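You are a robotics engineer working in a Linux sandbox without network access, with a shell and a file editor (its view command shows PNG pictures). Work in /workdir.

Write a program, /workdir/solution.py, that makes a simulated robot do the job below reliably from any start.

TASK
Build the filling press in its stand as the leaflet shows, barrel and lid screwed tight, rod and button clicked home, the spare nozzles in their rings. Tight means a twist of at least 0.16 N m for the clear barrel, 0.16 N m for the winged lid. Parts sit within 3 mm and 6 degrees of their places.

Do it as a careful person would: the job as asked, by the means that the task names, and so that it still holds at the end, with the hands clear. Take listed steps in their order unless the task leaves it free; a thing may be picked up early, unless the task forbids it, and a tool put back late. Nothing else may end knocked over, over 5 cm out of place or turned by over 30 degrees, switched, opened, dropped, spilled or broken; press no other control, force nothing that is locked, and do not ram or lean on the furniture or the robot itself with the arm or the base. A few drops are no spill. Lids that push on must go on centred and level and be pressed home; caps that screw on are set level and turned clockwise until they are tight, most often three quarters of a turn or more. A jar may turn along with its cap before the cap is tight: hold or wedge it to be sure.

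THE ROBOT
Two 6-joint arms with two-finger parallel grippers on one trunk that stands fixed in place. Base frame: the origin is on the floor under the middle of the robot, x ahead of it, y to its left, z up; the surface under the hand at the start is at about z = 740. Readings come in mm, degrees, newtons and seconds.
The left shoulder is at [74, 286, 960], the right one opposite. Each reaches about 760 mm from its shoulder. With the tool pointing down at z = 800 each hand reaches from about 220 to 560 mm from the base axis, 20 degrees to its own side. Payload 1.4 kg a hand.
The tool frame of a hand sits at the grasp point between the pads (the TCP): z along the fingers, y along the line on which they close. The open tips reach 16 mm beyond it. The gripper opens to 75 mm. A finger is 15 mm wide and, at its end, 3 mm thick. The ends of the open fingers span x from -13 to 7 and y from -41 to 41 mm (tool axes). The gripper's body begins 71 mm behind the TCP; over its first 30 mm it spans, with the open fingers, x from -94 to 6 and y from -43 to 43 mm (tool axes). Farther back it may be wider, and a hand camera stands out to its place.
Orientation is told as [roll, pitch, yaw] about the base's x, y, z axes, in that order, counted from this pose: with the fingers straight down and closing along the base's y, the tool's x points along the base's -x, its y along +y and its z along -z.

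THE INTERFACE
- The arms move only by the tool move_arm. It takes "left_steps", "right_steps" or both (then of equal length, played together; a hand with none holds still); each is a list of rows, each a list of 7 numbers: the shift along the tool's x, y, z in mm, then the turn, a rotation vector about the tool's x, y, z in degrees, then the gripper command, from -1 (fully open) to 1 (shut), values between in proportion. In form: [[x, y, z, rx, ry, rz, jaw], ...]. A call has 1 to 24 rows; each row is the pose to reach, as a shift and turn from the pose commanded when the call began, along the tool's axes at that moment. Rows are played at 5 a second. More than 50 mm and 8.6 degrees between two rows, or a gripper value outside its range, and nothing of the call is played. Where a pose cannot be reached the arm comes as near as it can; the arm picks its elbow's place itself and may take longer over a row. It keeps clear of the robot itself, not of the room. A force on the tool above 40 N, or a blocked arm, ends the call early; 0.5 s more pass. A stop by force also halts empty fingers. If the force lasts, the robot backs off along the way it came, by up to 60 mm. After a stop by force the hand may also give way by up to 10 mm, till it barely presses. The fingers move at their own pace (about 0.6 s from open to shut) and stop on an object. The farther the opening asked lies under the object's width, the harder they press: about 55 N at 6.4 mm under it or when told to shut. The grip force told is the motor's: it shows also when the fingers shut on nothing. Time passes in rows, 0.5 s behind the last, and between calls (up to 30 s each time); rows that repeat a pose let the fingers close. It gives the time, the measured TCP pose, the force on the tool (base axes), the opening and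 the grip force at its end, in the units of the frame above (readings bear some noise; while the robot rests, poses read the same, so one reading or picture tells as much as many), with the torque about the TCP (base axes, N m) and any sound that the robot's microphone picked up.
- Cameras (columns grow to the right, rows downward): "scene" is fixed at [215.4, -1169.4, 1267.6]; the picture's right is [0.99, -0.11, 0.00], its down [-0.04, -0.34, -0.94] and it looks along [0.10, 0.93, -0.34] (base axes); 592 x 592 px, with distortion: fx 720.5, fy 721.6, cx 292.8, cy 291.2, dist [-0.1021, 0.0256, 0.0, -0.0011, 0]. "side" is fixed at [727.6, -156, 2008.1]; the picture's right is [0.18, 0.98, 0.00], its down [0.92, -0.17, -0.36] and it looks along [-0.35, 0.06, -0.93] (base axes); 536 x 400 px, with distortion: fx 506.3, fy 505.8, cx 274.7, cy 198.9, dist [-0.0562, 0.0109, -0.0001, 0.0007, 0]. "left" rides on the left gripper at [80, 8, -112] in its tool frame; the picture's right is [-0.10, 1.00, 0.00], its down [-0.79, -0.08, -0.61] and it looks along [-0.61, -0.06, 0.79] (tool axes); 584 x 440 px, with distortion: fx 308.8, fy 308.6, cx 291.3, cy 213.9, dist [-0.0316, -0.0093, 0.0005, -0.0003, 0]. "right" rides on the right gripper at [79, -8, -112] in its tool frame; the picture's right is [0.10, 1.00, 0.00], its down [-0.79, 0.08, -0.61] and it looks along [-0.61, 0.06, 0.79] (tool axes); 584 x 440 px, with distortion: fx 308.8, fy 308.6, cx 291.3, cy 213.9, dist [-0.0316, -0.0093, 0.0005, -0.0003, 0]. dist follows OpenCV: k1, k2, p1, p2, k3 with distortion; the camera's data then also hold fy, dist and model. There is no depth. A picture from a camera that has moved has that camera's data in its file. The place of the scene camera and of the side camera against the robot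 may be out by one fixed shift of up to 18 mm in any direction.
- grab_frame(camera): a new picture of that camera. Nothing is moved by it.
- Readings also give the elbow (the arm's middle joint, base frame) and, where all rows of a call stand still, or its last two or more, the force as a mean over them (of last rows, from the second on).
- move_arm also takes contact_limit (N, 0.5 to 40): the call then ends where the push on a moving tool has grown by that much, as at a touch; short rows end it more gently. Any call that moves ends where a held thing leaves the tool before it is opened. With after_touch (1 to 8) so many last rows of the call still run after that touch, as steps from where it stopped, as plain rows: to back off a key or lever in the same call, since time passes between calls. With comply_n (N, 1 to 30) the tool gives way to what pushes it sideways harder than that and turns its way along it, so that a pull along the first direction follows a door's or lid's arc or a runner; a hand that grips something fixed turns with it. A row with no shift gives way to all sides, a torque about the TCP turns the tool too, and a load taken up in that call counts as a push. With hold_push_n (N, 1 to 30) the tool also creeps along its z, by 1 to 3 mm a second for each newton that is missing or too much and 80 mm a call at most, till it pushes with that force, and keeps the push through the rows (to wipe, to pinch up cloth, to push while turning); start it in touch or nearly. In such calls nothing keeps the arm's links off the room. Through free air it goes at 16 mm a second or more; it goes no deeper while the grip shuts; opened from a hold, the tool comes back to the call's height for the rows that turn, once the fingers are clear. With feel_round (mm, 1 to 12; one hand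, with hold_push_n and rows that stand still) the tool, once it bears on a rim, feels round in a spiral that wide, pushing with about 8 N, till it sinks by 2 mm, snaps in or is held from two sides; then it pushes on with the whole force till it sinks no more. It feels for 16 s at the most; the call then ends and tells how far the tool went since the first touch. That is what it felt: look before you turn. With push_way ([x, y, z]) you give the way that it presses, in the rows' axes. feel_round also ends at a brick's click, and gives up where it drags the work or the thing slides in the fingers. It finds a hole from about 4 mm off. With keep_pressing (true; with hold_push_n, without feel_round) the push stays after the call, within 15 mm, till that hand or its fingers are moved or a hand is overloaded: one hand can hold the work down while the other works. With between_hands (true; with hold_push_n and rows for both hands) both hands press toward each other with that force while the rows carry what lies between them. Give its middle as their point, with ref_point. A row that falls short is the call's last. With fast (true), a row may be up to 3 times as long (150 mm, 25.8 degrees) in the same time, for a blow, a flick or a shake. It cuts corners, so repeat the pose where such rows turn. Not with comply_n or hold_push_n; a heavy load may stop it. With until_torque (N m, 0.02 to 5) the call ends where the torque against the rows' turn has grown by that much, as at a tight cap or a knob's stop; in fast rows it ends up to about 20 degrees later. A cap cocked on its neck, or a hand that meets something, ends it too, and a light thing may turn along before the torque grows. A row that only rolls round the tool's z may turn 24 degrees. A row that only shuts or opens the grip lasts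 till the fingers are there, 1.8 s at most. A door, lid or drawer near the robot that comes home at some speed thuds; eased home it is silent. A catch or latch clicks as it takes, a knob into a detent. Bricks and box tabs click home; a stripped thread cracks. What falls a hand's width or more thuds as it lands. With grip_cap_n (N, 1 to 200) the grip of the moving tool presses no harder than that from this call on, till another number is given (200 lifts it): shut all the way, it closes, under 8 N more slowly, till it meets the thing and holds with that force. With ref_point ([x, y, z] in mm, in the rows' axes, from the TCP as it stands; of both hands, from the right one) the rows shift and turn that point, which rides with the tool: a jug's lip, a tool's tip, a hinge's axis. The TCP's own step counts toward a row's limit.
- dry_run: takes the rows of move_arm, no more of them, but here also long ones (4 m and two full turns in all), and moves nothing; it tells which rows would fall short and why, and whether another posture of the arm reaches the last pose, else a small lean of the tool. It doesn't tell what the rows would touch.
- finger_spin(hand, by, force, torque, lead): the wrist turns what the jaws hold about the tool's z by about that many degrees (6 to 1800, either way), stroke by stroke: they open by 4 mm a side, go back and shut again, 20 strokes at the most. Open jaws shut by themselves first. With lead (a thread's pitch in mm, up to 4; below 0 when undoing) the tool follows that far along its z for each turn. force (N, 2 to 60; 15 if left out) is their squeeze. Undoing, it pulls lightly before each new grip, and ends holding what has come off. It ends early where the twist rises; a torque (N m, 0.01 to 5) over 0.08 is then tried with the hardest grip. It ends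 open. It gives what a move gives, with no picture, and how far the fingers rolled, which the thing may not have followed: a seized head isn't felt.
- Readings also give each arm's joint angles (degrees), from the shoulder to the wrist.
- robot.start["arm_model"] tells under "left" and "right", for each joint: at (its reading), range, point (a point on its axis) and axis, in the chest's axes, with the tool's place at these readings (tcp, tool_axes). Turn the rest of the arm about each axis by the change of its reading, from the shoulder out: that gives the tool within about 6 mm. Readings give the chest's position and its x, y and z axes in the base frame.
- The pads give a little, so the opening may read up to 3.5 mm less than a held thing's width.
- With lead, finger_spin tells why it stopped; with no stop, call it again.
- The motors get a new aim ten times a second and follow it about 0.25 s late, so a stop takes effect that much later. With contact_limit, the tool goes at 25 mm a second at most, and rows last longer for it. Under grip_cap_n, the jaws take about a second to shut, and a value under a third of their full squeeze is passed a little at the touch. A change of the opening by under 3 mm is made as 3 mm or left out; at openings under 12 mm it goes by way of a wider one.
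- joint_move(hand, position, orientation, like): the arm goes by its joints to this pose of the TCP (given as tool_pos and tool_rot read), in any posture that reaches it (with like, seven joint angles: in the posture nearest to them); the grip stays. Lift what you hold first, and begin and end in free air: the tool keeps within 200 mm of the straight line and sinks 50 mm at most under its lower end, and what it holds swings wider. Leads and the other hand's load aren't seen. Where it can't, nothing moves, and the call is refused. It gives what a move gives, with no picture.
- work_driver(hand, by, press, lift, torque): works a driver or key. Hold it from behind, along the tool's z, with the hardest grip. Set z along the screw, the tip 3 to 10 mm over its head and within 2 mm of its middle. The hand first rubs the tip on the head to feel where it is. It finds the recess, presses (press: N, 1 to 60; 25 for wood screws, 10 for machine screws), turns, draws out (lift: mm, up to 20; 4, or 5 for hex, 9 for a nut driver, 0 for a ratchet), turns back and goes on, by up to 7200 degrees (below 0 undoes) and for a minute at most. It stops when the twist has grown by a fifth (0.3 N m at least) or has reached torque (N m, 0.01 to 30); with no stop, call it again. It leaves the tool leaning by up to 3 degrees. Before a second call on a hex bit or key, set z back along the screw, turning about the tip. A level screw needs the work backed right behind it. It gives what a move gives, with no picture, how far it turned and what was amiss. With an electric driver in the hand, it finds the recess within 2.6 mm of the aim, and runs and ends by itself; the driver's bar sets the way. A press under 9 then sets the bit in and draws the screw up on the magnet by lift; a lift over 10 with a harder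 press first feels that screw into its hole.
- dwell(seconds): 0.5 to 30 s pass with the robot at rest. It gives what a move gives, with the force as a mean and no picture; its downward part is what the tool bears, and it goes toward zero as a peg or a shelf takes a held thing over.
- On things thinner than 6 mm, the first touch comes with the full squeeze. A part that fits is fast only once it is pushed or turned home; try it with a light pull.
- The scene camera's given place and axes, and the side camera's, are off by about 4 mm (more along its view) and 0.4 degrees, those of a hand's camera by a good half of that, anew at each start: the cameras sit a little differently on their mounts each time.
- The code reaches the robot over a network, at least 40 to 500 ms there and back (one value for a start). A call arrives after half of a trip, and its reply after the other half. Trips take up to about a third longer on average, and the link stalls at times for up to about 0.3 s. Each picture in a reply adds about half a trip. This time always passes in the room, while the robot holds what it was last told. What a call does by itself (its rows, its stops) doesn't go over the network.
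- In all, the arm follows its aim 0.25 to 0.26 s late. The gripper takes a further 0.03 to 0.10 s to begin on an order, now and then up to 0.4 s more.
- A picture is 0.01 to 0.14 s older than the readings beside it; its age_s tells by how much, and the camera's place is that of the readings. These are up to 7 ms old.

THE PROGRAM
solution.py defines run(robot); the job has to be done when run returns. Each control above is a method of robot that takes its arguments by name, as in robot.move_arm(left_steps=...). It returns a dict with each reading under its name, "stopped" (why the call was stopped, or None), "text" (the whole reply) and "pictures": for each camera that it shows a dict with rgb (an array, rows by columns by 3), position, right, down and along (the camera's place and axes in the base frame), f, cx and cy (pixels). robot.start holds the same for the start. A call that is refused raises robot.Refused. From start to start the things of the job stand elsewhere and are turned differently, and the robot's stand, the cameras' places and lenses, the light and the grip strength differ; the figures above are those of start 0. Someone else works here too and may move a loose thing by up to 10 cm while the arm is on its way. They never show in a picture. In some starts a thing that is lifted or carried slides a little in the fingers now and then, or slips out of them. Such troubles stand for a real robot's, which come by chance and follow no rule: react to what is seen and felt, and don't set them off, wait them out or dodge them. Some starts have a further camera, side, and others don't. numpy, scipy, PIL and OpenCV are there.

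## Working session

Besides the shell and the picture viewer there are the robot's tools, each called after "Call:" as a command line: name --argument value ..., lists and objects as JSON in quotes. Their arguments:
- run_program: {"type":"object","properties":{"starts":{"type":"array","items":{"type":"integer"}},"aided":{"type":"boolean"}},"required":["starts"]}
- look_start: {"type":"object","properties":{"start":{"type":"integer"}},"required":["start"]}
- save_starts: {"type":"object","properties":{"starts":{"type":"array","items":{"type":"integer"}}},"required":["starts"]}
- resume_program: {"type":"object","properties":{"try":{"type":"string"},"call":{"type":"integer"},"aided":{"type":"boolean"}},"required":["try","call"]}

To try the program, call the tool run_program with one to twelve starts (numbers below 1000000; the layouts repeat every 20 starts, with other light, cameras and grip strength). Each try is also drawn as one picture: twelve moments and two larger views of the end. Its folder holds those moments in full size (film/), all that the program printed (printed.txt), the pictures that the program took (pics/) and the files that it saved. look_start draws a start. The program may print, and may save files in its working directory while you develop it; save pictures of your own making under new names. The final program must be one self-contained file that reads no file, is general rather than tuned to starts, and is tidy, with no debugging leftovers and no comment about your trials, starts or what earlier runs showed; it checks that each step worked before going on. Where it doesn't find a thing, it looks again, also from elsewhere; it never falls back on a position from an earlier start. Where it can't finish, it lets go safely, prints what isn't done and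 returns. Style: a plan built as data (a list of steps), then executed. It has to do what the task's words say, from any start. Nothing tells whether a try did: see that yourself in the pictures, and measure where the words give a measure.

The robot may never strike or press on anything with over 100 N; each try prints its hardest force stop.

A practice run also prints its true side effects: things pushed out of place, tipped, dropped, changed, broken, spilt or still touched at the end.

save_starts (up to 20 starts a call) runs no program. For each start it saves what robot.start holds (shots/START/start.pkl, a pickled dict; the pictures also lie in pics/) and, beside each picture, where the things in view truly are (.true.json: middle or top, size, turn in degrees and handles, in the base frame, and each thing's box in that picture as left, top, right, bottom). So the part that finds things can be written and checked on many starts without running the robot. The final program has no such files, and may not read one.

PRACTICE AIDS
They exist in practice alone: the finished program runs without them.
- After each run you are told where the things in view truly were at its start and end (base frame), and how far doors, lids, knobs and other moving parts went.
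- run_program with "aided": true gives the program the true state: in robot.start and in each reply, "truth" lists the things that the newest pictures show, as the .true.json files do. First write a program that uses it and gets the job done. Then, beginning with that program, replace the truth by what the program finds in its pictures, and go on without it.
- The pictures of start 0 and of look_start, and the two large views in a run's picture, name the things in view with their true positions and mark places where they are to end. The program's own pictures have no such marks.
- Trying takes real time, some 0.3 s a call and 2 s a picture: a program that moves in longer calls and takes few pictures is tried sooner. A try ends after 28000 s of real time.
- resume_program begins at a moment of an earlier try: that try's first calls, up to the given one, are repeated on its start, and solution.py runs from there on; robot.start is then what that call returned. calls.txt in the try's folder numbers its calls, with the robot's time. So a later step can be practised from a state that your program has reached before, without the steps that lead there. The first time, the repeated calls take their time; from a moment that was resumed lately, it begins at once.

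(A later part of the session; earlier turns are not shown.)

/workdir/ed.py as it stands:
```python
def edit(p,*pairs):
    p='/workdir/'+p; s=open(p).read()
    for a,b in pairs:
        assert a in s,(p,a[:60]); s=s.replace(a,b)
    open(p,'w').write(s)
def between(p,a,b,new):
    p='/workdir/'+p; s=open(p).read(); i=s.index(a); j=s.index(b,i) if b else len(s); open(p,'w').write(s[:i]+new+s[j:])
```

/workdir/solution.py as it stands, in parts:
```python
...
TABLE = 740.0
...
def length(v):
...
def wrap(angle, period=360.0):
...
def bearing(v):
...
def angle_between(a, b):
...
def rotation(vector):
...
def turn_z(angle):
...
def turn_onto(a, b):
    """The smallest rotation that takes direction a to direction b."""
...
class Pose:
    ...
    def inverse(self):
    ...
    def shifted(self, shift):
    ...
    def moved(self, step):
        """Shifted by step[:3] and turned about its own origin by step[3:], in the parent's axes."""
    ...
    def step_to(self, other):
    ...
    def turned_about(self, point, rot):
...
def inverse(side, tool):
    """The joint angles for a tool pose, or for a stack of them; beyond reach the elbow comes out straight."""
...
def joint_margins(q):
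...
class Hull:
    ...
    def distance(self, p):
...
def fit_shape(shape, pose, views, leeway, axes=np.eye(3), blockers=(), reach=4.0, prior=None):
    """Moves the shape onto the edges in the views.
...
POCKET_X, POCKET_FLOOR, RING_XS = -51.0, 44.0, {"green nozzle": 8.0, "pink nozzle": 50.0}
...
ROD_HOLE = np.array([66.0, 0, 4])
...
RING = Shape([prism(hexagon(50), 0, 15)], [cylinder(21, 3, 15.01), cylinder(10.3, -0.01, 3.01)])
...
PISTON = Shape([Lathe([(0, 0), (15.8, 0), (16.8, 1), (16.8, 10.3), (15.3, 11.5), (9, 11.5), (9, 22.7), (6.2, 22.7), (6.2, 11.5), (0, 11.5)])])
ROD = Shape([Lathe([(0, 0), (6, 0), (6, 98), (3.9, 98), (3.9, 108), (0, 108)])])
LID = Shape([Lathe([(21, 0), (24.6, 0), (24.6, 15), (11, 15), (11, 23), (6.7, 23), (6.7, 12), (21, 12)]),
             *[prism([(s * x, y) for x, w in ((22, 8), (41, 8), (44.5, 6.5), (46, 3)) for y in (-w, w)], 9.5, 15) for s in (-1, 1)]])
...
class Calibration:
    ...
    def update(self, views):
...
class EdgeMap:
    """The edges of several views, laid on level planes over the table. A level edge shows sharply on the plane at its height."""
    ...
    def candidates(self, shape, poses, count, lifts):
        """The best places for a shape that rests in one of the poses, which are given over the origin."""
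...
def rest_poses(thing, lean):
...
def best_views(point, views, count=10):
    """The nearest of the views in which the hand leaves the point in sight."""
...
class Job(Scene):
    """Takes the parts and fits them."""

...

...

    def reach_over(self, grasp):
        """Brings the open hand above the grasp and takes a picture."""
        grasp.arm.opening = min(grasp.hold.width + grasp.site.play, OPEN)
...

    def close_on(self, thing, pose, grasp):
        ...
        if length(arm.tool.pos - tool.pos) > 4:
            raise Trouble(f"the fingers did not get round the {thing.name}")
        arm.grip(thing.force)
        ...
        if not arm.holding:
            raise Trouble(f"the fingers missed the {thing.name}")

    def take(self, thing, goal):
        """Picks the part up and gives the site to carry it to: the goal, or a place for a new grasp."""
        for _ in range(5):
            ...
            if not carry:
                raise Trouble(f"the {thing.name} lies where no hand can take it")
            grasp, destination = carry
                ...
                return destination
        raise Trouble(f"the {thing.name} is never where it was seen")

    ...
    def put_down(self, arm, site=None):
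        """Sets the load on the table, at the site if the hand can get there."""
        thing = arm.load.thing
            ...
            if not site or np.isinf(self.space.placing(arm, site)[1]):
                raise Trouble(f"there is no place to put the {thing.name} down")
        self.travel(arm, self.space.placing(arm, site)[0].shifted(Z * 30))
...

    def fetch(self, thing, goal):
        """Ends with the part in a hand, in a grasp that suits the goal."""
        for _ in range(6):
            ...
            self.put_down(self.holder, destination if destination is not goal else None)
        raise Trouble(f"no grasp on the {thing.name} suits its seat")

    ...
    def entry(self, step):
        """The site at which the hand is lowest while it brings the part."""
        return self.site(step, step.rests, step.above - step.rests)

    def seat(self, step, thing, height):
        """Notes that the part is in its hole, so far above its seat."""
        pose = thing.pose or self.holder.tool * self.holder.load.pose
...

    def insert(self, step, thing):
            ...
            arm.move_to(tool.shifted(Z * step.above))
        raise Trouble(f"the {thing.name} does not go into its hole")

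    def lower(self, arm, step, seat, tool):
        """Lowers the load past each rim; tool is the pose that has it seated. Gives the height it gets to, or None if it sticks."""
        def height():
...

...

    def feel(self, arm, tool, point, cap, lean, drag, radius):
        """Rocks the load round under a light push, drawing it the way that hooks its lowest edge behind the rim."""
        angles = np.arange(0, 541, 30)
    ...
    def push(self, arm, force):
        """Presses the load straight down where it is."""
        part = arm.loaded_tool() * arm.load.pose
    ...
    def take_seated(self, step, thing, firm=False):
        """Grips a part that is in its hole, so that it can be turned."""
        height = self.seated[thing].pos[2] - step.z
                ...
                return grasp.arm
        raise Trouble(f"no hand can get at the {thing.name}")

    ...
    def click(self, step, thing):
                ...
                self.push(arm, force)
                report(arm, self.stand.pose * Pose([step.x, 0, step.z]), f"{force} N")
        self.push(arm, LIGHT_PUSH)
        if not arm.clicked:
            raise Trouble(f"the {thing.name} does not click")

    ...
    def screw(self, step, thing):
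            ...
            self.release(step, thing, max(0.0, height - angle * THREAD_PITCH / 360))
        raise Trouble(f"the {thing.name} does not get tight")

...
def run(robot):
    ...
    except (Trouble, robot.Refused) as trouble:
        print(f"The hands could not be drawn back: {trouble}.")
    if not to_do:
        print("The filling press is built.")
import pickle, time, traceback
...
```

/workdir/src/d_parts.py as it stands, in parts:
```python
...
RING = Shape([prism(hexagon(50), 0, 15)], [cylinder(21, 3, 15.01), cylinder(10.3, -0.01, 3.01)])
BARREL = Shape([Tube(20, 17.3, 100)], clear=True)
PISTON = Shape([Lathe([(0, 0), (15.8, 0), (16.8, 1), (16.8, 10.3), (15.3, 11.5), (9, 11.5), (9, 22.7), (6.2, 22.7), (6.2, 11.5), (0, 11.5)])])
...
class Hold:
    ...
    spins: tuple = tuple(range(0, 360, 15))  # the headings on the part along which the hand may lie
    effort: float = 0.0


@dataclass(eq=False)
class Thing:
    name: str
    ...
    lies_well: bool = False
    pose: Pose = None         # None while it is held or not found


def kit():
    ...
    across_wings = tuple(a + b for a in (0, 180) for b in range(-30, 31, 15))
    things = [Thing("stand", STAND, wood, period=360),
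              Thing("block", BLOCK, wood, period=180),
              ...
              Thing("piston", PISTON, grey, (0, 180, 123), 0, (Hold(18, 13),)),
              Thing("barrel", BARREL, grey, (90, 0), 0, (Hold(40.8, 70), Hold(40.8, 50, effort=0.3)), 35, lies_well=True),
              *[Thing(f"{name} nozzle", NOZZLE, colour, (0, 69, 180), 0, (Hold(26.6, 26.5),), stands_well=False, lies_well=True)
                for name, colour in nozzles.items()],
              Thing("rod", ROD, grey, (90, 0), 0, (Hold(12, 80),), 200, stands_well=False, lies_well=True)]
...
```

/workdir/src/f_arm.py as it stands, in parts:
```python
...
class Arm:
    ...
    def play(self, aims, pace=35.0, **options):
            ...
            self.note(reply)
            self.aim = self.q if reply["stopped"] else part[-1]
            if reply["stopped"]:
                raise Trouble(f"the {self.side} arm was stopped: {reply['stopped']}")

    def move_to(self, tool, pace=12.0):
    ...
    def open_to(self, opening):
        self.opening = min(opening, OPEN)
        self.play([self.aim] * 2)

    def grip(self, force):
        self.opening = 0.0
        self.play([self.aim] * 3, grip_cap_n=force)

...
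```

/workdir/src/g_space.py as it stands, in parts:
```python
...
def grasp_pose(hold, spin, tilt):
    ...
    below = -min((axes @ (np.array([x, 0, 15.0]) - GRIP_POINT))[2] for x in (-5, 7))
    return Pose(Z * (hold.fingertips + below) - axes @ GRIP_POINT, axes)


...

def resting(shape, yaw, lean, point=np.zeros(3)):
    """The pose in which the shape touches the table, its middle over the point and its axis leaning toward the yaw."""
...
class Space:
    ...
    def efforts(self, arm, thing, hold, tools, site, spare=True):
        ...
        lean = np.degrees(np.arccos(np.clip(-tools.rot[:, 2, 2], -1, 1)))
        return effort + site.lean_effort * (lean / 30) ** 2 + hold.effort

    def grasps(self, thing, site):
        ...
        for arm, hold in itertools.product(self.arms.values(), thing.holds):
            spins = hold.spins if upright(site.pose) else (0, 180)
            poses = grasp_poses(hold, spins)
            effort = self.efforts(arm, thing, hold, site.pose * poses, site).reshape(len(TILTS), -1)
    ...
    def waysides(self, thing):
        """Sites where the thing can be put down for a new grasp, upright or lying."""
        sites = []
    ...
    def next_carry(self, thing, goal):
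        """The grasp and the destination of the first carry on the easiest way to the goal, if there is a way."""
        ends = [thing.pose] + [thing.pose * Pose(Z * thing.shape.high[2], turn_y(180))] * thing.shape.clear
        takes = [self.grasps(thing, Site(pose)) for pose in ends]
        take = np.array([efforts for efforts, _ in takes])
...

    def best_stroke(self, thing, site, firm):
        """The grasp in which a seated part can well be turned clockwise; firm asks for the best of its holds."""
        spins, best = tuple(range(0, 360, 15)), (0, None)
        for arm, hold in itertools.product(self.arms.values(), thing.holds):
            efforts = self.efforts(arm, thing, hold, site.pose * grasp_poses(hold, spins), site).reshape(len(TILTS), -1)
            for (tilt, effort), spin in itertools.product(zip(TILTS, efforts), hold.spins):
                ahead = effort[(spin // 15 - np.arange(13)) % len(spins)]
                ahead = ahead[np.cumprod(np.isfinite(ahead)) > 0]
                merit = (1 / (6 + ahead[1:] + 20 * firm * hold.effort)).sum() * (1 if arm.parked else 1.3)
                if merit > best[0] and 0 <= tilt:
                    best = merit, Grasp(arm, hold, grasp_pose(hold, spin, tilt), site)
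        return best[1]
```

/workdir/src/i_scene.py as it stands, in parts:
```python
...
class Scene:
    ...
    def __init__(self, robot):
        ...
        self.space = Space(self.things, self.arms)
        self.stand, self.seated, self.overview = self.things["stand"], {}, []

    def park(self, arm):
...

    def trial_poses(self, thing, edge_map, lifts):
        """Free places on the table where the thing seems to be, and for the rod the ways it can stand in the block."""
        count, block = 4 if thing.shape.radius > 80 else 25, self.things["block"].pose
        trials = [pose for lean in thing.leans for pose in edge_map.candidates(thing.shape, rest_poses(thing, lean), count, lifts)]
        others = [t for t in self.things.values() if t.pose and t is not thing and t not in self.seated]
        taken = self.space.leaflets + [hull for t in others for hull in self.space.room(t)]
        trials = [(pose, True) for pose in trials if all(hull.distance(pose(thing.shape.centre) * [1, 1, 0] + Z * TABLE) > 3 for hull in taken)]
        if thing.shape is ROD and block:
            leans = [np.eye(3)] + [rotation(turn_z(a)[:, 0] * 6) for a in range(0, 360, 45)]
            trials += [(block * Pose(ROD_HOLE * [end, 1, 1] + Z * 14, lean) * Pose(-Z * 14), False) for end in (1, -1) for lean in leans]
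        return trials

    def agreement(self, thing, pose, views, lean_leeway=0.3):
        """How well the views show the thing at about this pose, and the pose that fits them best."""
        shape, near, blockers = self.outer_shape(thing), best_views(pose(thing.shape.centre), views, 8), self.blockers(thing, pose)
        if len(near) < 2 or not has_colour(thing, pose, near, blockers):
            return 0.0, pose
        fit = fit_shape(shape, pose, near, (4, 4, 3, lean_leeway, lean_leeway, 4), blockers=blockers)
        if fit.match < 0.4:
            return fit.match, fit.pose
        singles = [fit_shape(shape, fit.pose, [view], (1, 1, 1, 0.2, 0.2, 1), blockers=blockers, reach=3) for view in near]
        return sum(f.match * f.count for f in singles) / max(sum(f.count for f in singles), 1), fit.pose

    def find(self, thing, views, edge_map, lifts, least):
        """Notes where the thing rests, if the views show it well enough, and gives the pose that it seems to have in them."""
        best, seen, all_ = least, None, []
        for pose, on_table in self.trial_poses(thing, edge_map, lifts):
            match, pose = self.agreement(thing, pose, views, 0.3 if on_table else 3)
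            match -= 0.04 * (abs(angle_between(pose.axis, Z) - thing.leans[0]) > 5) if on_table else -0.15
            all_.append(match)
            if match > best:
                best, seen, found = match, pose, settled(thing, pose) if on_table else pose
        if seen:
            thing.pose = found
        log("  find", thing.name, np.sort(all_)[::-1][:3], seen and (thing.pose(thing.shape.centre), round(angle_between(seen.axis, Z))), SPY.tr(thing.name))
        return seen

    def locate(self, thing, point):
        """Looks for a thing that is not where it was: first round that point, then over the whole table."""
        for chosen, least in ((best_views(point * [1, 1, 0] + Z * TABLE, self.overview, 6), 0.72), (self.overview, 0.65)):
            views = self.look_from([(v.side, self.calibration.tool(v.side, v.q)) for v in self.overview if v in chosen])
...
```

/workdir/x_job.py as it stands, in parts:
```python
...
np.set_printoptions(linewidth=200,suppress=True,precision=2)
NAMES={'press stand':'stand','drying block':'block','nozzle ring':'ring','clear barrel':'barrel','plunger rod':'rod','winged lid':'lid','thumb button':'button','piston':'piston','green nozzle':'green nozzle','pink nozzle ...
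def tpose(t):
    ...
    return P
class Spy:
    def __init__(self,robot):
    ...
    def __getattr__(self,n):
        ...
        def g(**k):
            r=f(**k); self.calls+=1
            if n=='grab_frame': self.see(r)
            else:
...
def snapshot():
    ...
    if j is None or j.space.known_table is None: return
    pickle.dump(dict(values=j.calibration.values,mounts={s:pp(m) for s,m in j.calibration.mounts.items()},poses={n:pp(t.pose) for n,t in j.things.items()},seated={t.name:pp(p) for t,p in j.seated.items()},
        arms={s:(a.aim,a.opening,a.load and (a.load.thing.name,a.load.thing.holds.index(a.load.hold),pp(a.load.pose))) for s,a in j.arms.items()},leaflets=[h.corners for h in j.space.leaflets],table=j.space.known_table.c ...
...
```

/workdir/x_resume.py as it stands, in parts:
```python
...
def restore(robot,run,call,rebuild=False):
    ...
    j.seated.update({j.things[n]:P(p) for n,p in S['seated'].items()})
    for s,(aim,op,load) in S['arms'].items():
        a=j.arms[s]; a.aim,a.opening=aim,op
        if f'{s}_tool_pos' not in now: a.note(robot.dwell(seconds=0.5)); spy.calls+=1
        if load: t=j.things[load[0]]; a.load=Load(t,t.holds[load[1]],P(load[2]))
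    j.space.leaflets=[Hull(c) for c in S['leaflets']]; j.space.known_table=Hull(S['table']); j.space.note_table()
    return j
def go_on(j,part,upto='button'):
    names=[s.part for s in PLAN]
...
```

```bash
cd /workdir && python3 - <<'EOF'
from ed import *
edit('src/d_parts.py',("Tube(20, 17.3, 100)","Tube(20.15, 17.3, 100)"),
('''    effort: float = 0.0


@dataclass(eq=False)''','''    effort: float = 0.0
    from_below: bool = False                 # whether the hand comes from the part's lower end


@dataclass(eq=False)'''),
('''    pose: Pose = None         # None while it is held or not found
''','''    pose: Pose = None         # None while it is held or not found
    top_known: bool = True    # whether the pose has the right one of two like ends for its top
'''),
('''              Thing("barrel", BARREL, grey, (90, 0), 0, (Hold(40.8, 70), Hold(40.8, 50, effort=0.3)), 35, lies_well=True),
              *[Thing(f"{name} nozzle", NOZZLE, colour, (0, 69, 180), 0, (Hold(26.6, 26.5),), stands_well=False, lies_well=True)
''','''              Thing("barrel", BARREL, grey, (90, 0), 0, barrel_holds, 35, lies_well=True),
              *[Thing(f"{name} nozzle", NOZZLE, colour, (0, 69, 180), 0, nozzle_holds, stands_well=False, lies_well=True)
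'''),
('''    things = [Thing("stand"''','''    barrel_holds = (Hold(40.8, 70), Hold(40.8, 50, effort=0.3), Hold(40.8, 30, from_below=True), Hold(40.8, 50, effort=0.3, from_below=True))
    nozzle_holds = (Hold(26.6, 26.5), Hold(26.6, 34.5, from_below=True))
    things = [Thing("stand"'''))
edit('src/g_space.py',
('''    return Pose(Z * (hold.fingertips + below) - axes @ GRIP_POINT, axes)
''','''    return Pose(Z * hold.fingertips, turn_x(180 * hold.from_below)) * Pose(Z * below - axes @ GRIP_POINT, axes)
'''),
('''def resting(shape''','''def end_for_end(shape, pose):
    return pose * Pose(Z * shape.high[2], turn_y(180))


def resting(shape'''),
('''            spins = hold.spins if upright(site.pose) else (0, 180)
''','''            spins = hold.spins if abs(site.pose.axis[2]) > 0.9 else (0, 180)
'''),
('''        ends = [thing.pose] + [thing.pose * Pose(Z * thing.shape.high[2], turn_y(180))] * thing.shape.clear
''','''        ends = [thing.pose] if thing.top_known else [thing.pose, end_for_end(thing.shape, thing.pose)]
'''),
('''        return effort + site.lean_effort * (lean / 30) ** 2 + hold.effort
''','''        blind = site.touching != () and np.degrees(np.arcsin(tools.rot[:, 2, 0])) > 10  # the load would hide its hole
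        return effort + site.lean_effort * (lean / 30) ** 2 + hold.effort + 4 * blind
'''))
s=open('src/g_space.py').read()
a=s.index('    def best_stroke(')
s=s[:a]+'''    def best_stroke(self, thing, site, firm):
        """The grasp in which a seated part can well be turned clockwise; firm asks for its first hold."""
        spins, best = tuple(range(0, 360, 15)), (0, None)
        for arm, hold in itertools.product(self.arms.values(), thing.holds):
            efforts = self.efforts(arm, thing, hold, site.pose * grasp_poses(hold, spins), site).reshape(len(TILTS), -1)
            for (tilt, effort), spin in itertools.product(zip(TILTS, efforts), hold.spins):
                ahead = effort[(spin // 15 - np.arange(4 if firm else 13)) % len(spins)]
                ahead = ahead[np.cumprod(np.isfinite(ahead)) > 0]
                merit = (1 / (6 + ahead[1:] + 100 * firm * hold.effort)).sum() * (1 if arm.parked else 1.3)
                if merit > best[0] and 0 <= tilt:
                    best = merit, Grasp(arm, hold, grasp_pose(hold, spin, tilt), site)
        return best[1]


'''
open('src/g_space.py','w').write(s)
EOF
python3 - <<'EOF'
import sys; sys.path.insert(0,'/workdir')
import numpy as np
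exec(open('/workdir/src/a_geometry.py').read())
for t in (-30,0,30): print(t, tool_axes(20,t)[2])
EOF
```

```text
-30 [ 0.5        0.        -0.8660254]
0 [ 0.  0. -1.]
30 [-0.5        0.        -0.8660254]
```

```bash
cd /workdir && python3 - <<'EOF'
from ed import *
edit('src/g_space.py',("        blind = site.touching != () and np.degrees(np.arcsin(tools.rot[:, 2, 0])) > 10  # the load would hide its hole\n",
"        blind = bool(site.touching) & (tools.rot[:, 2, 0] > 0.2)  # leaning this way, the load hides its hole from the camera\n"))
edit('src/f_arm.py',('''            self.aim = self.q if reply["stopped"] else part[-1]
            if reply["stopped"]:
                raise Trouble(f"the {self.side} arm was stopped: {reply['stopped']}")
''','''            fault = reply["stopped"] or ("out of reach" in reply["text"] and "out of reach")
            self.aim = self.q if fault else part[-1]
            if fault:
                raise Trouble(f"the {self.side} arm did not get there: {fault}")
'''),
('''        self.opening = min(opening, OPEN)
        self.play([self.aim] * 2)
''','''        self.opening = min(opening, OPEN)
        for _ in range(3):
            self.play([self.aim] * 2)
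            if self.width > self.opening - 4:
                break
'''))
s=open('src/i_scene.py').read()
a=s.index('    def trial_poses(')
s=s[:a]+'''    def trial_poses(self, thing, edge_map, lifts):
        """Free places on the table where the thing seems to be."""
        count = 4 if thing.shape.radius > 80 else 25
        trials = [pose for lean in thing.leans for pose in edge_map.candidates(thing.shape, rest_poses(thing, lean), count, lifts)]
        others = [t for t in self.things.values() if t.pose and t is not thing and t not in self.seated]
        taken = self.space.leaflets + [hull for t in others for hull in self.space.room(t)]
        return [pose for pose in trials if all(hull.distance(pose(thing.shape.centre) * [1, 1, 0] + Z * TABLE) > 3 for hull in taken)]

    def perches(self, thing):
        """Poses off the table in which the thing may be: the rod in the block, and any part about its seat."""
        feet, block = [], self.things["block"].pose
        if thing.shape is ROD and block:
            feet += [block * Pose(ROD_HOLE * [end, 1, 1]) for end in (1, -1)]
        if thing in self.brought:
            feet += [self.stand.pose * self.brought[thing].shifted(Z * up) for up in (0, 6, 12)]
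        leans = [np.eye(3)] + [rotation(turn_z(a)[:, 0] * 6) for a in range(0, 360, 45)]
        return [foot * Pose(Z * 14, lean) * Pose(-Z * 14) for foot in feet for lean in leans]

    def agreement(self, thing, pose, views, lean_leeway):
        """How well the views show the thing at about this pose, and the pose that fits them best."""
        shape, near, blockers = self.outer_shape(thing), best_views(pose(thing.shape.centre), views, 8), self.blockers(thing, pose)
        if len(near) < 2 or not has_colour(thing, pose, near, blockers):
            return 0.0, pose
        fit = fit_shape(shape, pose, near, (4, 4, 3, lean_leeway, lean_leeway, 4), blockers=blockers)
        if fit.match < 0.4:
            return fit.match, fit.pose
        singles = [fit_shape(shape, fit.pose, [view], (1, 1, 1, 0.2, 0.2, 1), blockers=blockers, reach=3) for view in near]
        return sum(f.match * f.count for f in singles) / max(sum(f.count for f in singles), 1), fit.pose

    def find(self, thing, views, edge_map, lifts, least):
        """Notes where the thing rests, if the views show it well enough, and gives the pose that it seems to have in them."""
        best, seen, all_ = least, None, []
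        for on_table, poses in ((True, self.trial_poses(thing, edge_map, lifts)), (False, self.perches(thing))):
            for pose in poses:
                match, pose = self.agreement(thing, pose, views, 0.3 if on_table else 3)
                if on_table:
                    match -= 0.04 * (abs(angle_between(pose.axis, Z) - thing.leans[0]) > 5) + 0.15 * (thing.shape is ROD)
                all_.append(match)
                if match > best:
                    best, seen, found = match, pose, settled(thing, pose) if on_table else pose
        if seen:
            thing.pose, thing.top_known = found, thing.shape is not BARREL
        log("  find", thing.name, np.sort(all_)[::-1][:3], seen and (thing.pose(thing.shape.centre), round(angle_between(seen.axis, Z))), SPY.tr(thing.name))
        return seen

    def locate(self, thing, point):
        """Looks for a thing that is not where it was: first round that point, then over the whole table."""
        for chosen, least in ((best_views(point * [1, 1, 0] + Z * TABLE, self.overview, 6), 0.68), (self.overview, 0.62)):
            views = self.look_from([(v.side, self.calibration.tool(v.side, v.q)) for v in self.overview if v in chosen])
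            log("  locate", thing.name, len(views), survey=views)
            if self.find(thing, views, EdgeMap(views), (-1, 0, 1), least):
                self.space.note_table()
                return
        raise Trouble(f"the {thing.name} is nowhere to be seen")

    # ------------------------------------------------------------ measuring from close by

    def measure(self, thing, view, leeway=3.0, turns=(0,), without=None):
        """The pose of a thing at rest as this view shows it, or None if it isn't about where it was."""
        shape, middle = self.outer_shape(thing, without), thing.pose(thing.shape.centre)
        blockers = self.blockers(thing, thing.pose) + ([(without.shape, without.pose)] if without else [])
        poses = [thing.pose.turned_about(middle, turn_z(turn)) for turn in turns]
        fit = search_shape(shape, poses, view, (leeway, leeway, 2 if thing is self.stand else 1.2, 0.2, 0.2, 3), blockers=blockers)
        log("  measure", thing.name, round(fit.match, 2), fit.count, thing.pose.step_to(fit.pose), view=view, items=[(shape, fit.pose)])
        if fit.match < 0.55 or fit.count < 40:
            return None
        thing.pose = thing.pose.moved(thing.pose.step_to(fit.pose) * [1, 1, 0, 0, 0, 1])
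        return fit.pose

    def measure_stand(self, view, without=None):
        pose = self.measure(self.stand, view, 2.5, without=without) or self.measure(self.stand, view, 5, range(-14, 15, 2), without)
        if not pose:
            self.locate(self.stand, self.stand.pose.pos)
        for thing, seat in self.seated.items():
            thing.pose = thing.pose and self.stand.pose * seat
        if not pose:
            raise Trouble("the stand was not seen where it had been")
        return pose

    def measure_load(self, arm, view):
        """Finds the part between the fingers, where it may have slid."""
        load, tool = arm.load, arm.tool
        if not arm.holding:
            raise Trouble(f"the {load.thing.name} is not in the fingers as it should be")

        def search(turns, leeway):
            poses = [(tool * load.pose).turned_about(tool(GRIP_POINT), rotation(tool.rot[:, 1] * turn)) for turn in turns]
            return search_shape(load.thing.shape, poses, view, leeway, tool.rot)

        fit = near = search((0,), (1.5, 1, 1.5, 0.5, 2, 1))
        if fit.match < 0.7:
            wider = search(range(-30, 31, 3), (5, 1, 5, 1, 3, 1.5))
            log("   wider", round(wider.match, 2), round(near.match, 2), load.pose.step_to(tool.inverse * wider.pose))
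            fit = wider if wider.match > max(fit.match + 0.12, 0.6) else fit
        log("  in hand", round(fit.match, 2), fit.count, load.pose.step_to(tool.inverse * fit.pose), view=view, items=[(load.thing.shape, fit.pose)])
        if fit.match > 0.4:
            load.pose = tool.inverse * fit.pose


'''
s=s.replace('''        self.stand, self.seated, self.overview = self.things["stand"], {}, []
''','''        self.stand, self.overview = self.things["stand"], []
        self.seated, self.brought = {}, {}  # in the stand's frame: the parts that are in their holes, and that were let go there
''')
open('src/i_scene.py','w').write(s)
EOF
cat > src/j_job.py <<'EOF'
# ---------------------------------------------------------------- the job

@dataclass
class Seat:
    """A part's place in the stand's frame, and heights counted from that place."""
    x: float
    z: float
    above: float         # where the part is brought to first
    rims: tuple          # where it may catch on its way down
    rests: float         # where it comes to rest, or is let go if it drops
    drops: bool = False  # whether it falls the rest of the way
    cap: bool = False    # whether it goes over what is there, not into it
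    gauge: bool = False  # whether it is first set on its rim, to feel how high that is


THREAD, THREAD_PITCH = 6.0, 3.0
SEATS = {"green nozzle": Seat(RING_XS["green nozzle"], 20, above=38, rims=(), rests=1, drops=True),
         "pink nozzle": Seat(RING_XS["pink nozzle"], 20, above=38, rims=(), rests=1, drops=True),
         "ring": Seat(POCKET_X, 44, above=32, rims=(6,), rests=0),
         "yellow nozzle": Seat(POCKET_X, 23, above=50, rims=(), rests=17, drops=True),
         "barrel": Seat(POCKET_X, 47, above=38, rims=(12,), rests=THREAD),
         "piston": Seat(POCKET_X, 61, above=106, rims=(86,), rests=77, drops=True),
         "rod": Seat(POCKET_X, 72.7, above=86, rims=(11,), rests=1.5),
         "lid": Seat(POCKET_X, 136, above=56, rims=(33, 23, 11), rests=THREAD, cap=True),
         "button": Seat(POCKET_X, 171, above=30, rims=(9.5,), rests=1.5, cap=True)}
LID_ON_LOOSE_BARREL = Seat(POCKET_X, 136 + THREAD, above=42, rims=(11,), rests=THREAD, cap=True, gauge=True)

PLAN = [("set_in", "green nozzle"),
        ("set_in", "pink nozzle"),
        ("set_in", "ring"),
        ("set_in", "yellow nozzle"),
        ("set_in", "barrel"),
        ("try_thread", "lid"),
        ("screw_tight", "barrel"),
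        ("set_in", "piston"),
        ("click_home", "rod"),
        ("screw_tight", "lid"),
        ("click_home", "button")]

ATTEMPTS = 6
LIGHT_PUSH, FIRM_PUSH = 3.0, 5.0
SEARCHES = ((3, 0.7, 0), (5, 1.2, 1.5), (3, 1.5, 4))  # lean, sideways force and radius of each round of feeling for a hole
CLICK_PUSHES = (6, 10, 14, 17, 20, 24)
RISING_TWIST, TIGHT_TWIST = 0.3, 0.5  # as the joints show them, with 0.1 to 0.25 of friction
LAST_TURN = 70.0                      # how far before the thread's end the firm grip takes over


class Job(Scene):
    """Takes the parts and fits them."""

    def __init__(self, robot):
        super().__init__(robot)
        self.to_do = list(PLAN)

    @property
    def holder(self):
        return next((arm for arm in self.arms.values() if arm.load), None)

    # ------------------------------------------------------------ taking and putting down

    def reach_over(self, grasp):
        """Brings the open hand above the grasp and takes a picture."""
        grasp.arm.opening = min(grasp.hold.width + grasp.site.play, OPEN)
        self.travel(grasp.arm, (grasp.site.pose * grasp.pose).shifted(Z * grasp.site.rise))
        return grasp.arm.look()

    def close_on(self, thing, pose, grasp):
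        arm, tool = grasp.arm, pose * grasp.pose
        arm.settle_at(tool.shifted(Z * 20), 3)
        arm.settle_at(tool, 1.3)
        if length(arm.tool.pos - tool.pos) > 4:
            raise Trouble(f"the fingers did not get round the {thing.name}")
        arm.grip(thing.force)
        log("  grip", tool.step_to(arm.tool), arm.width)
        held = arm.tool.inverse * pose
        off_centre = held(Z * grasp.pose(GRIP_POINT)[2])[1]
        arm.load, thing.pose = Load(thing, grasp.hold, held.shifted(-Y * off_centre)), None
        if not arm.holding:
            raise Trouble(f"the fingers missed the {thing.name}")

    def take(self, thing, goal):
        """Picks the part up and gives the site to carry it to: the goal, or a place for a new grasp."""
        for _ in range(5):
            carry = self.space.next_carry(thing, goal)
            if not carry:
                raise Trouble(f"the {thing.name} lies where no hand can take it")
            grasp, destination = carry
            log("take", thing.name, grasp.arm.side, "tilt", round(bearing([abs(grasp.pose.axis[2]), grasp.pose.rot[2, 0] * -1])), grasp.hold.fingertips, grasp.hold.from_below, thing.pose.pos,
                "to goal" if destination is goal else ("relay", destination.pose.pos, upright(destination.pose)))
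            thing.pose = grasp.site.pose
            pose = self.measure(thing, self.reach_over(grasp), turns=(-6, 0, 6))
            if not pose:
                self.locate(thing, thing.pose.pos)
            elif length(pose.pos - grasp.site.pose.pos) < 6:
                self.close_on(thing, pose, grasp)
                grasp.arm.move_to(grasp.arm.tool.shifted((pose.axis if upright(pose) else Z) * grasp.site.rise))
                self.measure_load(grasp.arm, grasp.arm.look())
                return destination
        raise Trouble(f"the {thing.name} is never where it was seen")

    def let_go(self, arm, site):
        load = arm.load
        load.thing.pose, arm.load = arm.tool * load.pose, None
        arm.open_to(load.hold.width + site.play)
        arm.move_to(arm.tool.shifted(Z * site.rise))

    def put_down(self, arm, site=None):
        """Sets the load on the table, at the site if the hand can get there."""
        thing = arm.load.thing
        if not site or np.isinf(self.space.placing(arm, site)[1]):
            site = min(self.space.waysides(thing), key=lambda s: self.space.placing(arm, s)[1], default=None)
            if not site or np.isinf(self.space.placing(arm, site)[1]):
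                raise Trouble(f"there is no place to put the {thing.name} down")
        self.travel(arm, self.space.placing(arm, site)[0].shifted(Z * 30))
        self.measure_load(arm, arm.look())
        tool = self.space.placing(arm, site)[0]
        arm.move_to(tool.shifted(Z * 6))
        arm.move_to(tool.shifted(-Z * 2), pace=4)
        log("  put down", tool.step_to(arm.tool))
        self.let_go(arm, site)
        thing.pose = settled(thing, thing.pose)

    def fetch(self, thing, goal):
        """Ends with the part in a hand, in a grasp that suits the goal."""
        for _ in range(6):
            destination = goal if self.holder else self.take(thing, goal)
            if destination is goal and self.suits(self.holder, goal):
                return self.holder
            self.put_down(self.holder, destination if destination is not goal else None)
        raise Trouble(f"no grasp on the {thing.name} suits its seat")

    def suits(self, arm, goal):
        load = arm.load
        fingertips = load.pose.inverse([(-5, 0, 15), (7, 0, 15)])[:, 2].min()
        too_low = load.thing.stands_well and fingertips < load.hold.fingertips - 3
        return not too_low and np.isfinite(self.space.placing(arm, goal)[1])

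    # ------------------------------------------------------------ bringing a part into its hole

    def site(self, thing, seat, height, rise):
        touching = [self.stand] + [other for other, place in self.seated.items() if place.pos[0] == seat.x]
        return Site(self.stand.pose * Pose([seat.x, 0, seat.z + height]), rise, tuple(touching), play=12,
                    lean_effort=3 if thing.shape is BARREL else 1.5, turn_step=60 if thing.shape is RING else 15)

    def entry(self, thing, seat):
        """The site at which the hand is lowest while it brings the part."""
        return self.site(thing, seat, seat.rests, seat.above - seat.rests)

    def note_seated(self, thing, height):
        """Notes that the part is in its hole, so far above its seat."""
        seat, pose = SEATS[thing.name], thing.pose or self.holder.tool * self.holder.load.pose
        self.seated[thing] = self.brought[thing] = Pose([seat.x, 0, seat.z + height], turn_z(pose.yaw - self.stand.pose.yaw))
        thing.pose = thing.pose and self.stand.pose * self.seated[thing]

    def height(self, thing):
        return self.seated[thing].pos[2] - SEATS[thing.name].z

    def insert(self, thing, seat):
        """Brings the part into its hole, where the hand still holds it, and gives the height that it gets down to."""
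        for offset in [(0, 0, 0), (0, 0, 0)] + [turn_z(a)[:, 0] * 1.8 for a in (0, 180, 90, 270)]:
            site = self.entry(thing, seat)
            arm = self.fetch(thing, site)
            tool = self.space.placing(arm, site)[0].shifted(Z * site.rise)
            if length(tool.step_to(arm.tool)) > 8:
                self.travel(arm, tool)
            view = arm.look()
            self.measure_load(arm, view)
            place = self.measure_stand(view) * Pose([seat.x, 0, seat.z])
            if not self.suits(arm, self.entry(thing, seat)):
                continue
            tools = [place * Pose(rot=turn_z(a)) * arm.load.pose.inverse for a in range(0, 360, site.turn_step)]
            tool = min(tools, key=lambda t: length(t.step_to(arm.tool)[3:])).shifted(offset)
            height = self.lower(arm, seat, place, tool)
            if height is not None:
                return height
            arm.play([arm.q])
            arm.move_to(tool.shifted(Z * seat.above))
        raise Trouble(f"the {thing.name} does not go into its hole")

    def lower(self, arm, seat, place, tool):
        """Lowers the load past each rim; tool is the pose that has it seated. Gives the height it gets to, or None if it sticks."""
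        def height():
            return (place.inverse * arm.loaded_tool() * arm.load.pose).pos[2]

        def touch(pose, rim):
            if height() > rim + 7:
                arm.settle_at(pose.shifted(Z * (rim + 5)))
            report(arm, place, "over")
            arm.move_to(pose.shifted(Z * (rim - 5)), pace=3)
            report(arm, place, "touch")

        arm.settle_at(tool.shifted(Z * (seat.above - 6)), 1.5)
        if seat.gauge:
            beside = tool.shifted(np.cross(tool.rot[:, 1], Z) * 10)
            touch(beside, seat.rims[0])
            tool, place = (pose.shifted(Z * (height() - seat.rims[0])) for pose in (tool, place))
            arm.move_to(beside.shifted(Z * (seat.rims[0] + 12)))
        for rim, below in zip(seat.rims, (*seat.rims[1:], seat.rests)):
            touch(tool, rim)
            for search in (*SEARCHES, None):
                if height() < rim - min(3.5, (rim - below) / 2):
                    break
                if not search:
                    return None
                self.feel(arm, tool.shifted(Z * (rim - 2)), place(Z * (rim - 2)), seat.cap, *search)
                report(arm, place, "rocked")
            tool = tool.shifted((arm.loaded_tool().pos - tool.pos) * [1, 1, 0])
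        if seat.drops:
            arm.settle_at(tool.shifted(Z * min(seat.rests + 12, height())))
            arm.move_to(tool.shifted(Z * seat.rests), pace=4)
        else:
            self.push(arm, LIGHT_PUSH)
        report(arm, place, "down")
        if seat.gauge and height() > seat.rests / 2:
            self.feel(arm, arm.loaded_tool(), place(Z * height()), seat.cap, 2, 0, 0)
            self.push(arm, FIRM_PUSH)
            report(arm, place, "shaken down")
        return height() if height() < seat.rests + 4.5 else None

    def feel(self, arm, tool, point, cap, lean, drag, radius):
        """Rocks the load round under a light push, drawing it the way that hooks its lowest edge behind the rim."""
        angles = np.arange(0, 541, 30)
        aims = []
        for angle, share in zip(angles, np.minimum(1, np.minimum(angles, angles[-1] - angles) / 90)):
            way = turn_z(angle + (90 if cap else -90))[:, 0] * share
            rocked = tool.turned_about(point, rotation(turn_z(angle)[:, 0] * lean * share)).shifted(way * radius)
            aims.append(arm.pressing_aim(rocked, point, way * drag - Z * LIGHT_PUSH * min(1, (angle + 30) / 90)))
        arm.play(aims)

    def push(self, arm, force):
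        """Presses the load straight down where it is."""
        part = arm.loaded_tool() * arm.load.pose
        tool = arm.loaded_tool().turned_about(part.pos, turn_onto(part.axis, Z))
        arm.play([arm.pressing_aim(tool, part.pos, -Z * force)] * 2)

    # ------------------------------------------------------------ parts that are in their holes

    def take_seated(self, thing, firm=False):
        """Grips a part that is in its hole, so that it can be turned."""
        for _ in range(3):
            site = replace(self.site(thing, SEATS[thing.name], 0, 40), pose=thing.pose)
            grasp = self.space.best_stroke(thing, site, firm)
            if not grasp:
                break
            log("  stroke", grasp.arm.side, round(angle_between(grasp.pose.axis, -Z)), grasp.hold.fingertips)
            view = self.reach_over(grasp)
            if thing.shape is LID and self.measure(thing, view, 2.5, range(-45, 46, 5)):
                self.note_seated(thing, max(0.0, self.height(thing) + wrap(thing.pose.yaw - site.pose.yaw) * THREAD_PITCH / 360))
            stand = self.measure_stand(view)
            if abs(wrap(thing.pose.yaw - site.pose.yaw)) < 8:
                self.close_on(thing, stand * self.seated[thing], grasp)
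                return grasp.arm
        raise Trouble(f"no hand can get at the {thing.name}")

    def release(self, thing):
        arm, seat = self.holder, SEATS[thing.name]
        if not seat.drops:
            arm.play([arm.q])
        self.let_go(arm, self.site(thing, seat, 0, 29 if thing.shape is PISTON else 40))
        self.note_seated(thing, self.height(thing))
        return arm

    def turn(self, arm):
        """Turns the seated load clockwise as far as the arm can, and tells whether it got tight."""
        thing, start, angle, twist, all_ = arm.load.thing, arm.loaded_tool(), 0.0, 0.0, []
        site, axis, height = self.site(thing, SEATS[thing.name], 0, 40), (start * arm.load.pose).pos, self.height(thing)
        while twist < TIGHT_TWIST and angle < 200:
            nearly = height * 360 / THREAD_PITCH - angle < LAST_TURN
            if nearly and arm.load.hold.effort > 1 and angle > 0:
                break
            angles = angle + np.linspace(0, 6 if nearly or twist > RISING_TWIST else 20, 5)[1:]
            tools = [start.turned_about(axis, turn_z(-a)).shifted(-Z * a * THREAD_PITCH / 360) for a in angles]
            if np.isinf(self.space.efforts(arm, thing, arm.load.hold, stack(tools), site, spare=False)).any():
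                break
            force = -Z * (FIRM_PUSH if nearly else LIGHT_PUSH)
            arm.play([arm.pressing_aim(tool, axis, force) for tool in tools])
            angle, twist = angles[-1], -arm.exerted(axis, force)[5]
            self.note_seated(thing, max(0.0, height - angle * THREAD_PITCH / 360))
            all_.append(twist)
        log("  turned", angle, "of", round(height * 120), np.array(all_))
        return twist >= TIGHT_TWIST

    def shown_seated(self, thing, view):
        expected = self.measure_stand(view, without=thing) * self.seated[thing]
        fit = search_shape(thing.shape, [expected], view, (1, 1, 1, 1, 1, 10), blockers=self.blockers(thing, expected))
        log("  check", thing.name, round(fit.match, 2), fit.count, expected.step_to(fit.pose), view=view, items=[(thing.shape, fit.pose)])
        return fit.match > 0.55 and fit.count > 25 and length(fit.pose.pos - expected.pos) < 4 and angle_between(fit.pose.axis, Z) < 6

    def check(self, thing, arm):
        """Makes sure that the part is in its hole, if need be from other sides."""
        if self.shown_seated(thing, arm.look()):
            return
        for view in best_views(thing.pose.pos, self.overview, 3):
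            if any(self.shown_seated(thing, v) for v in self.look_from([(view.side, self.calibration.tool(view.side, view.q))])):
                return
        del self.seated[thing]
        self.locate(thing, thing.pose.pos)
        raise Trouble(f"the {thing.name} was not in its seat")

    # ------------------------------------------------------------ the steps of the plan

    def bring(self, thing):
        if thing not in self.seated:
            seat = SEATS[thing.name]
            self.insert(thing, seat)
            self.note_seated(thing, 0.0 if seat.drops else seat.rests)

    def set_in(self, thing):
        self.bring(thing)
        self.check(thing, self.release(thing) if self.holder else min(self.arms.values(), key=lambda arm: arm.parked))

    def try_thread(self, lid):
        """The barrel's ends look alike, but the lid's thread takes on only one: on the other the lid sinks right down."""
        barrel = self.things["barrel"]
        if not barrel.top_known:
            takes = self.insert(lid, LID_ON_LOOSE_BARREL) > THREAD / 2
            log("  thread takes", takes, SPY.tr("barrel"))
            arm = self.holder
            arm.play([arm.q])
            arm.move_to(arm.tool.moved([0, 0, 3, 0, 0, 10]), pace=3)
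            arm.move_to(arm.tool.shifted(Z * 35), pace=6)
            barrel.top_known = True
            if not takes:
                del self.seated[barrel]
                barrel.pose = end_for_end(BARREL, barrel.pose)
                self.to_do[1:1] = [("set_in", "barrel"), ("try_thread", "lid")]
        if self.holder:
            self.put_down(self.holder)

    def screw_tight(self, thing):
        self.bring(thing)
        for _ in range(30):
            tight = self.turn(self.holder or self.take_seated(thing, self.height(thing) * 360 / THREAD_PITCH < LAST_TURN + 10))
            arm = self.release(thing)
            if tight:
                self.note_seated(thing, 0.0)
                return self.check(thing, arm)
        raise Trouble(f"the {thing.name} does not get tight")

    def click_home(self, thing):
        self.bring(thing)
        arm = self.holder or self.take_seated(thing)
        for force in CLICK_PUSHES:
            if not arm.clicked:
                self.push(arm, force)
                report(arm, self.stand.pose * self.seated[thing], f"{force} N")
        self.push(arm, LIGHT_PUSH)
        if not arm.clicked:
            raise Trouble(f"the {thing.name} does not click")
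        self.note_seated(thing, 0.0)
        self.check(thing, self.release(thing))

    def recover(self):
        """Gets the hands into free air, and finds a part again that got away."""
        lost = None
        for arm in self.arms.values():
            if arm.parked and not arm.load:
                continue
            arm.play([arm.q] * 2)
            if arm.load and arm.load.thing in self.seated:
                self.release(arm.load.thing)
            elif arm.load and not arm.holding:
                lost, arm.load.thing.pose, arm.load = arm.load.thing, arm.tool * arm.load.pose, None
            if not arm.load:
                arm.open_to(arm.width + 12)
            tools = [arm.tool.shifted(Z * up) for up in (50, 30, 15, 0)]
            arm.move_to(next((t for t in tools if joint_margins(arm.reading_for(t)).min() > 1), arm.tool))
            arm.take_aim()
        if lost:
            self.locate(lost, lost.pose.pos)

    def carry_out(self, action, name):
        for arm in self.arms.values():
            arm.heard = ""
        for attempt in range(ATTEMPTS):
            try:
                if attempt:
                    self.recover()
                return getattr(self, action)(self.things[name])
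            except Trouble as trouble:
                print(f"{name}: {trouble}")
                log("TROUBLE", trouble)
        raise Trouble(f"the {name} could not be fitted")

    def work(self):
        while self.to_do:
            log("=====", *self.to_do[0])
            self.carry_out(*self.to_do[0])
            log("truth", SPY.tr(self.to_do[0][1]))
            self.to_do.pop(0)

    def stand_clear(self):
        if self.holder and self.holder.load.thing in self.seated:
            self.release(self.holder.load.thing)
        elif self.holder:
            self.put_down(self.holder)
        for arm in self.arms.values():
            self.park(arm)


def run(robot):
    job = Job(robot)
    try:
        job.survey()
        job.work()
        print("The filling press is built.")
    except (Trouble, robot.Refused) as trouble:
        print(f"Stopped: {trouble}. Not done: {', '.join(' '.join(step).replace('_', ' ') for step in job.to_do)}.")
    try:
        job.stand_clear()
    except (Trouble, robot.Refused) as trouble:
        print(f"The hands could not be drawn back: {trouble}.")
EOF
python3 - <<'EOF'
from ed import *
edit('x_job.py',("seated={t.name:pp(p) for t,p in j.seated.items()},","seated={t.name:pp(p) for t,p in j.seated.items()},brought={t.name:pp(p) for t,p in j.brought.items()},to_do=list(j.to_do),top=j.things['barrel'].top_known,"),
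("            r=f(**k); self.calls+=1\n","            if self.calls>LIMIT: raise SystemError('too many calls')\n            r=f(**k); self.calls+=1\n"),
("class Spy:","LIMIT=1900\nclass Spy:"))
s=open('x_resume.py').read()
s=s.replace("    for s,(aim,op,load) in S['arms'].items():","    j.brought.update({j.things[n]:P(p) for n,p in S['brought'].items()}); j.to_do=S['to_do']; j.things['barrel'].top_known=S['top']\n    for s,(aim,op,load) in S['arms'].items():")
s=s.replace("a.note(robot.dwell(seconds=0.5)); spy.calls+=1\n        if load","a.note(spy.dwell(seconds=0.5))\n        if load")
s=s[:s.index('def go_on')]+'''def go_on(j,n=99):
    try:
        j.to_do=j.to_do[:n]; j.work(); j.stand_clear(); print('done',SPY.calls)
    except Exception as e: log(traceback.format_exc()); print('FAILED',repr(e),SPY.calls)
'''
open('x_resume.py','w').write(s)
EOF
./mk.sh x_job.py && python3 -c "import ast;ast.parse(open('solution.py').read())" && python3 -m pyflakes solution.py 2>&1 | head
```

```text
python3.13: No module named pyflakes
```

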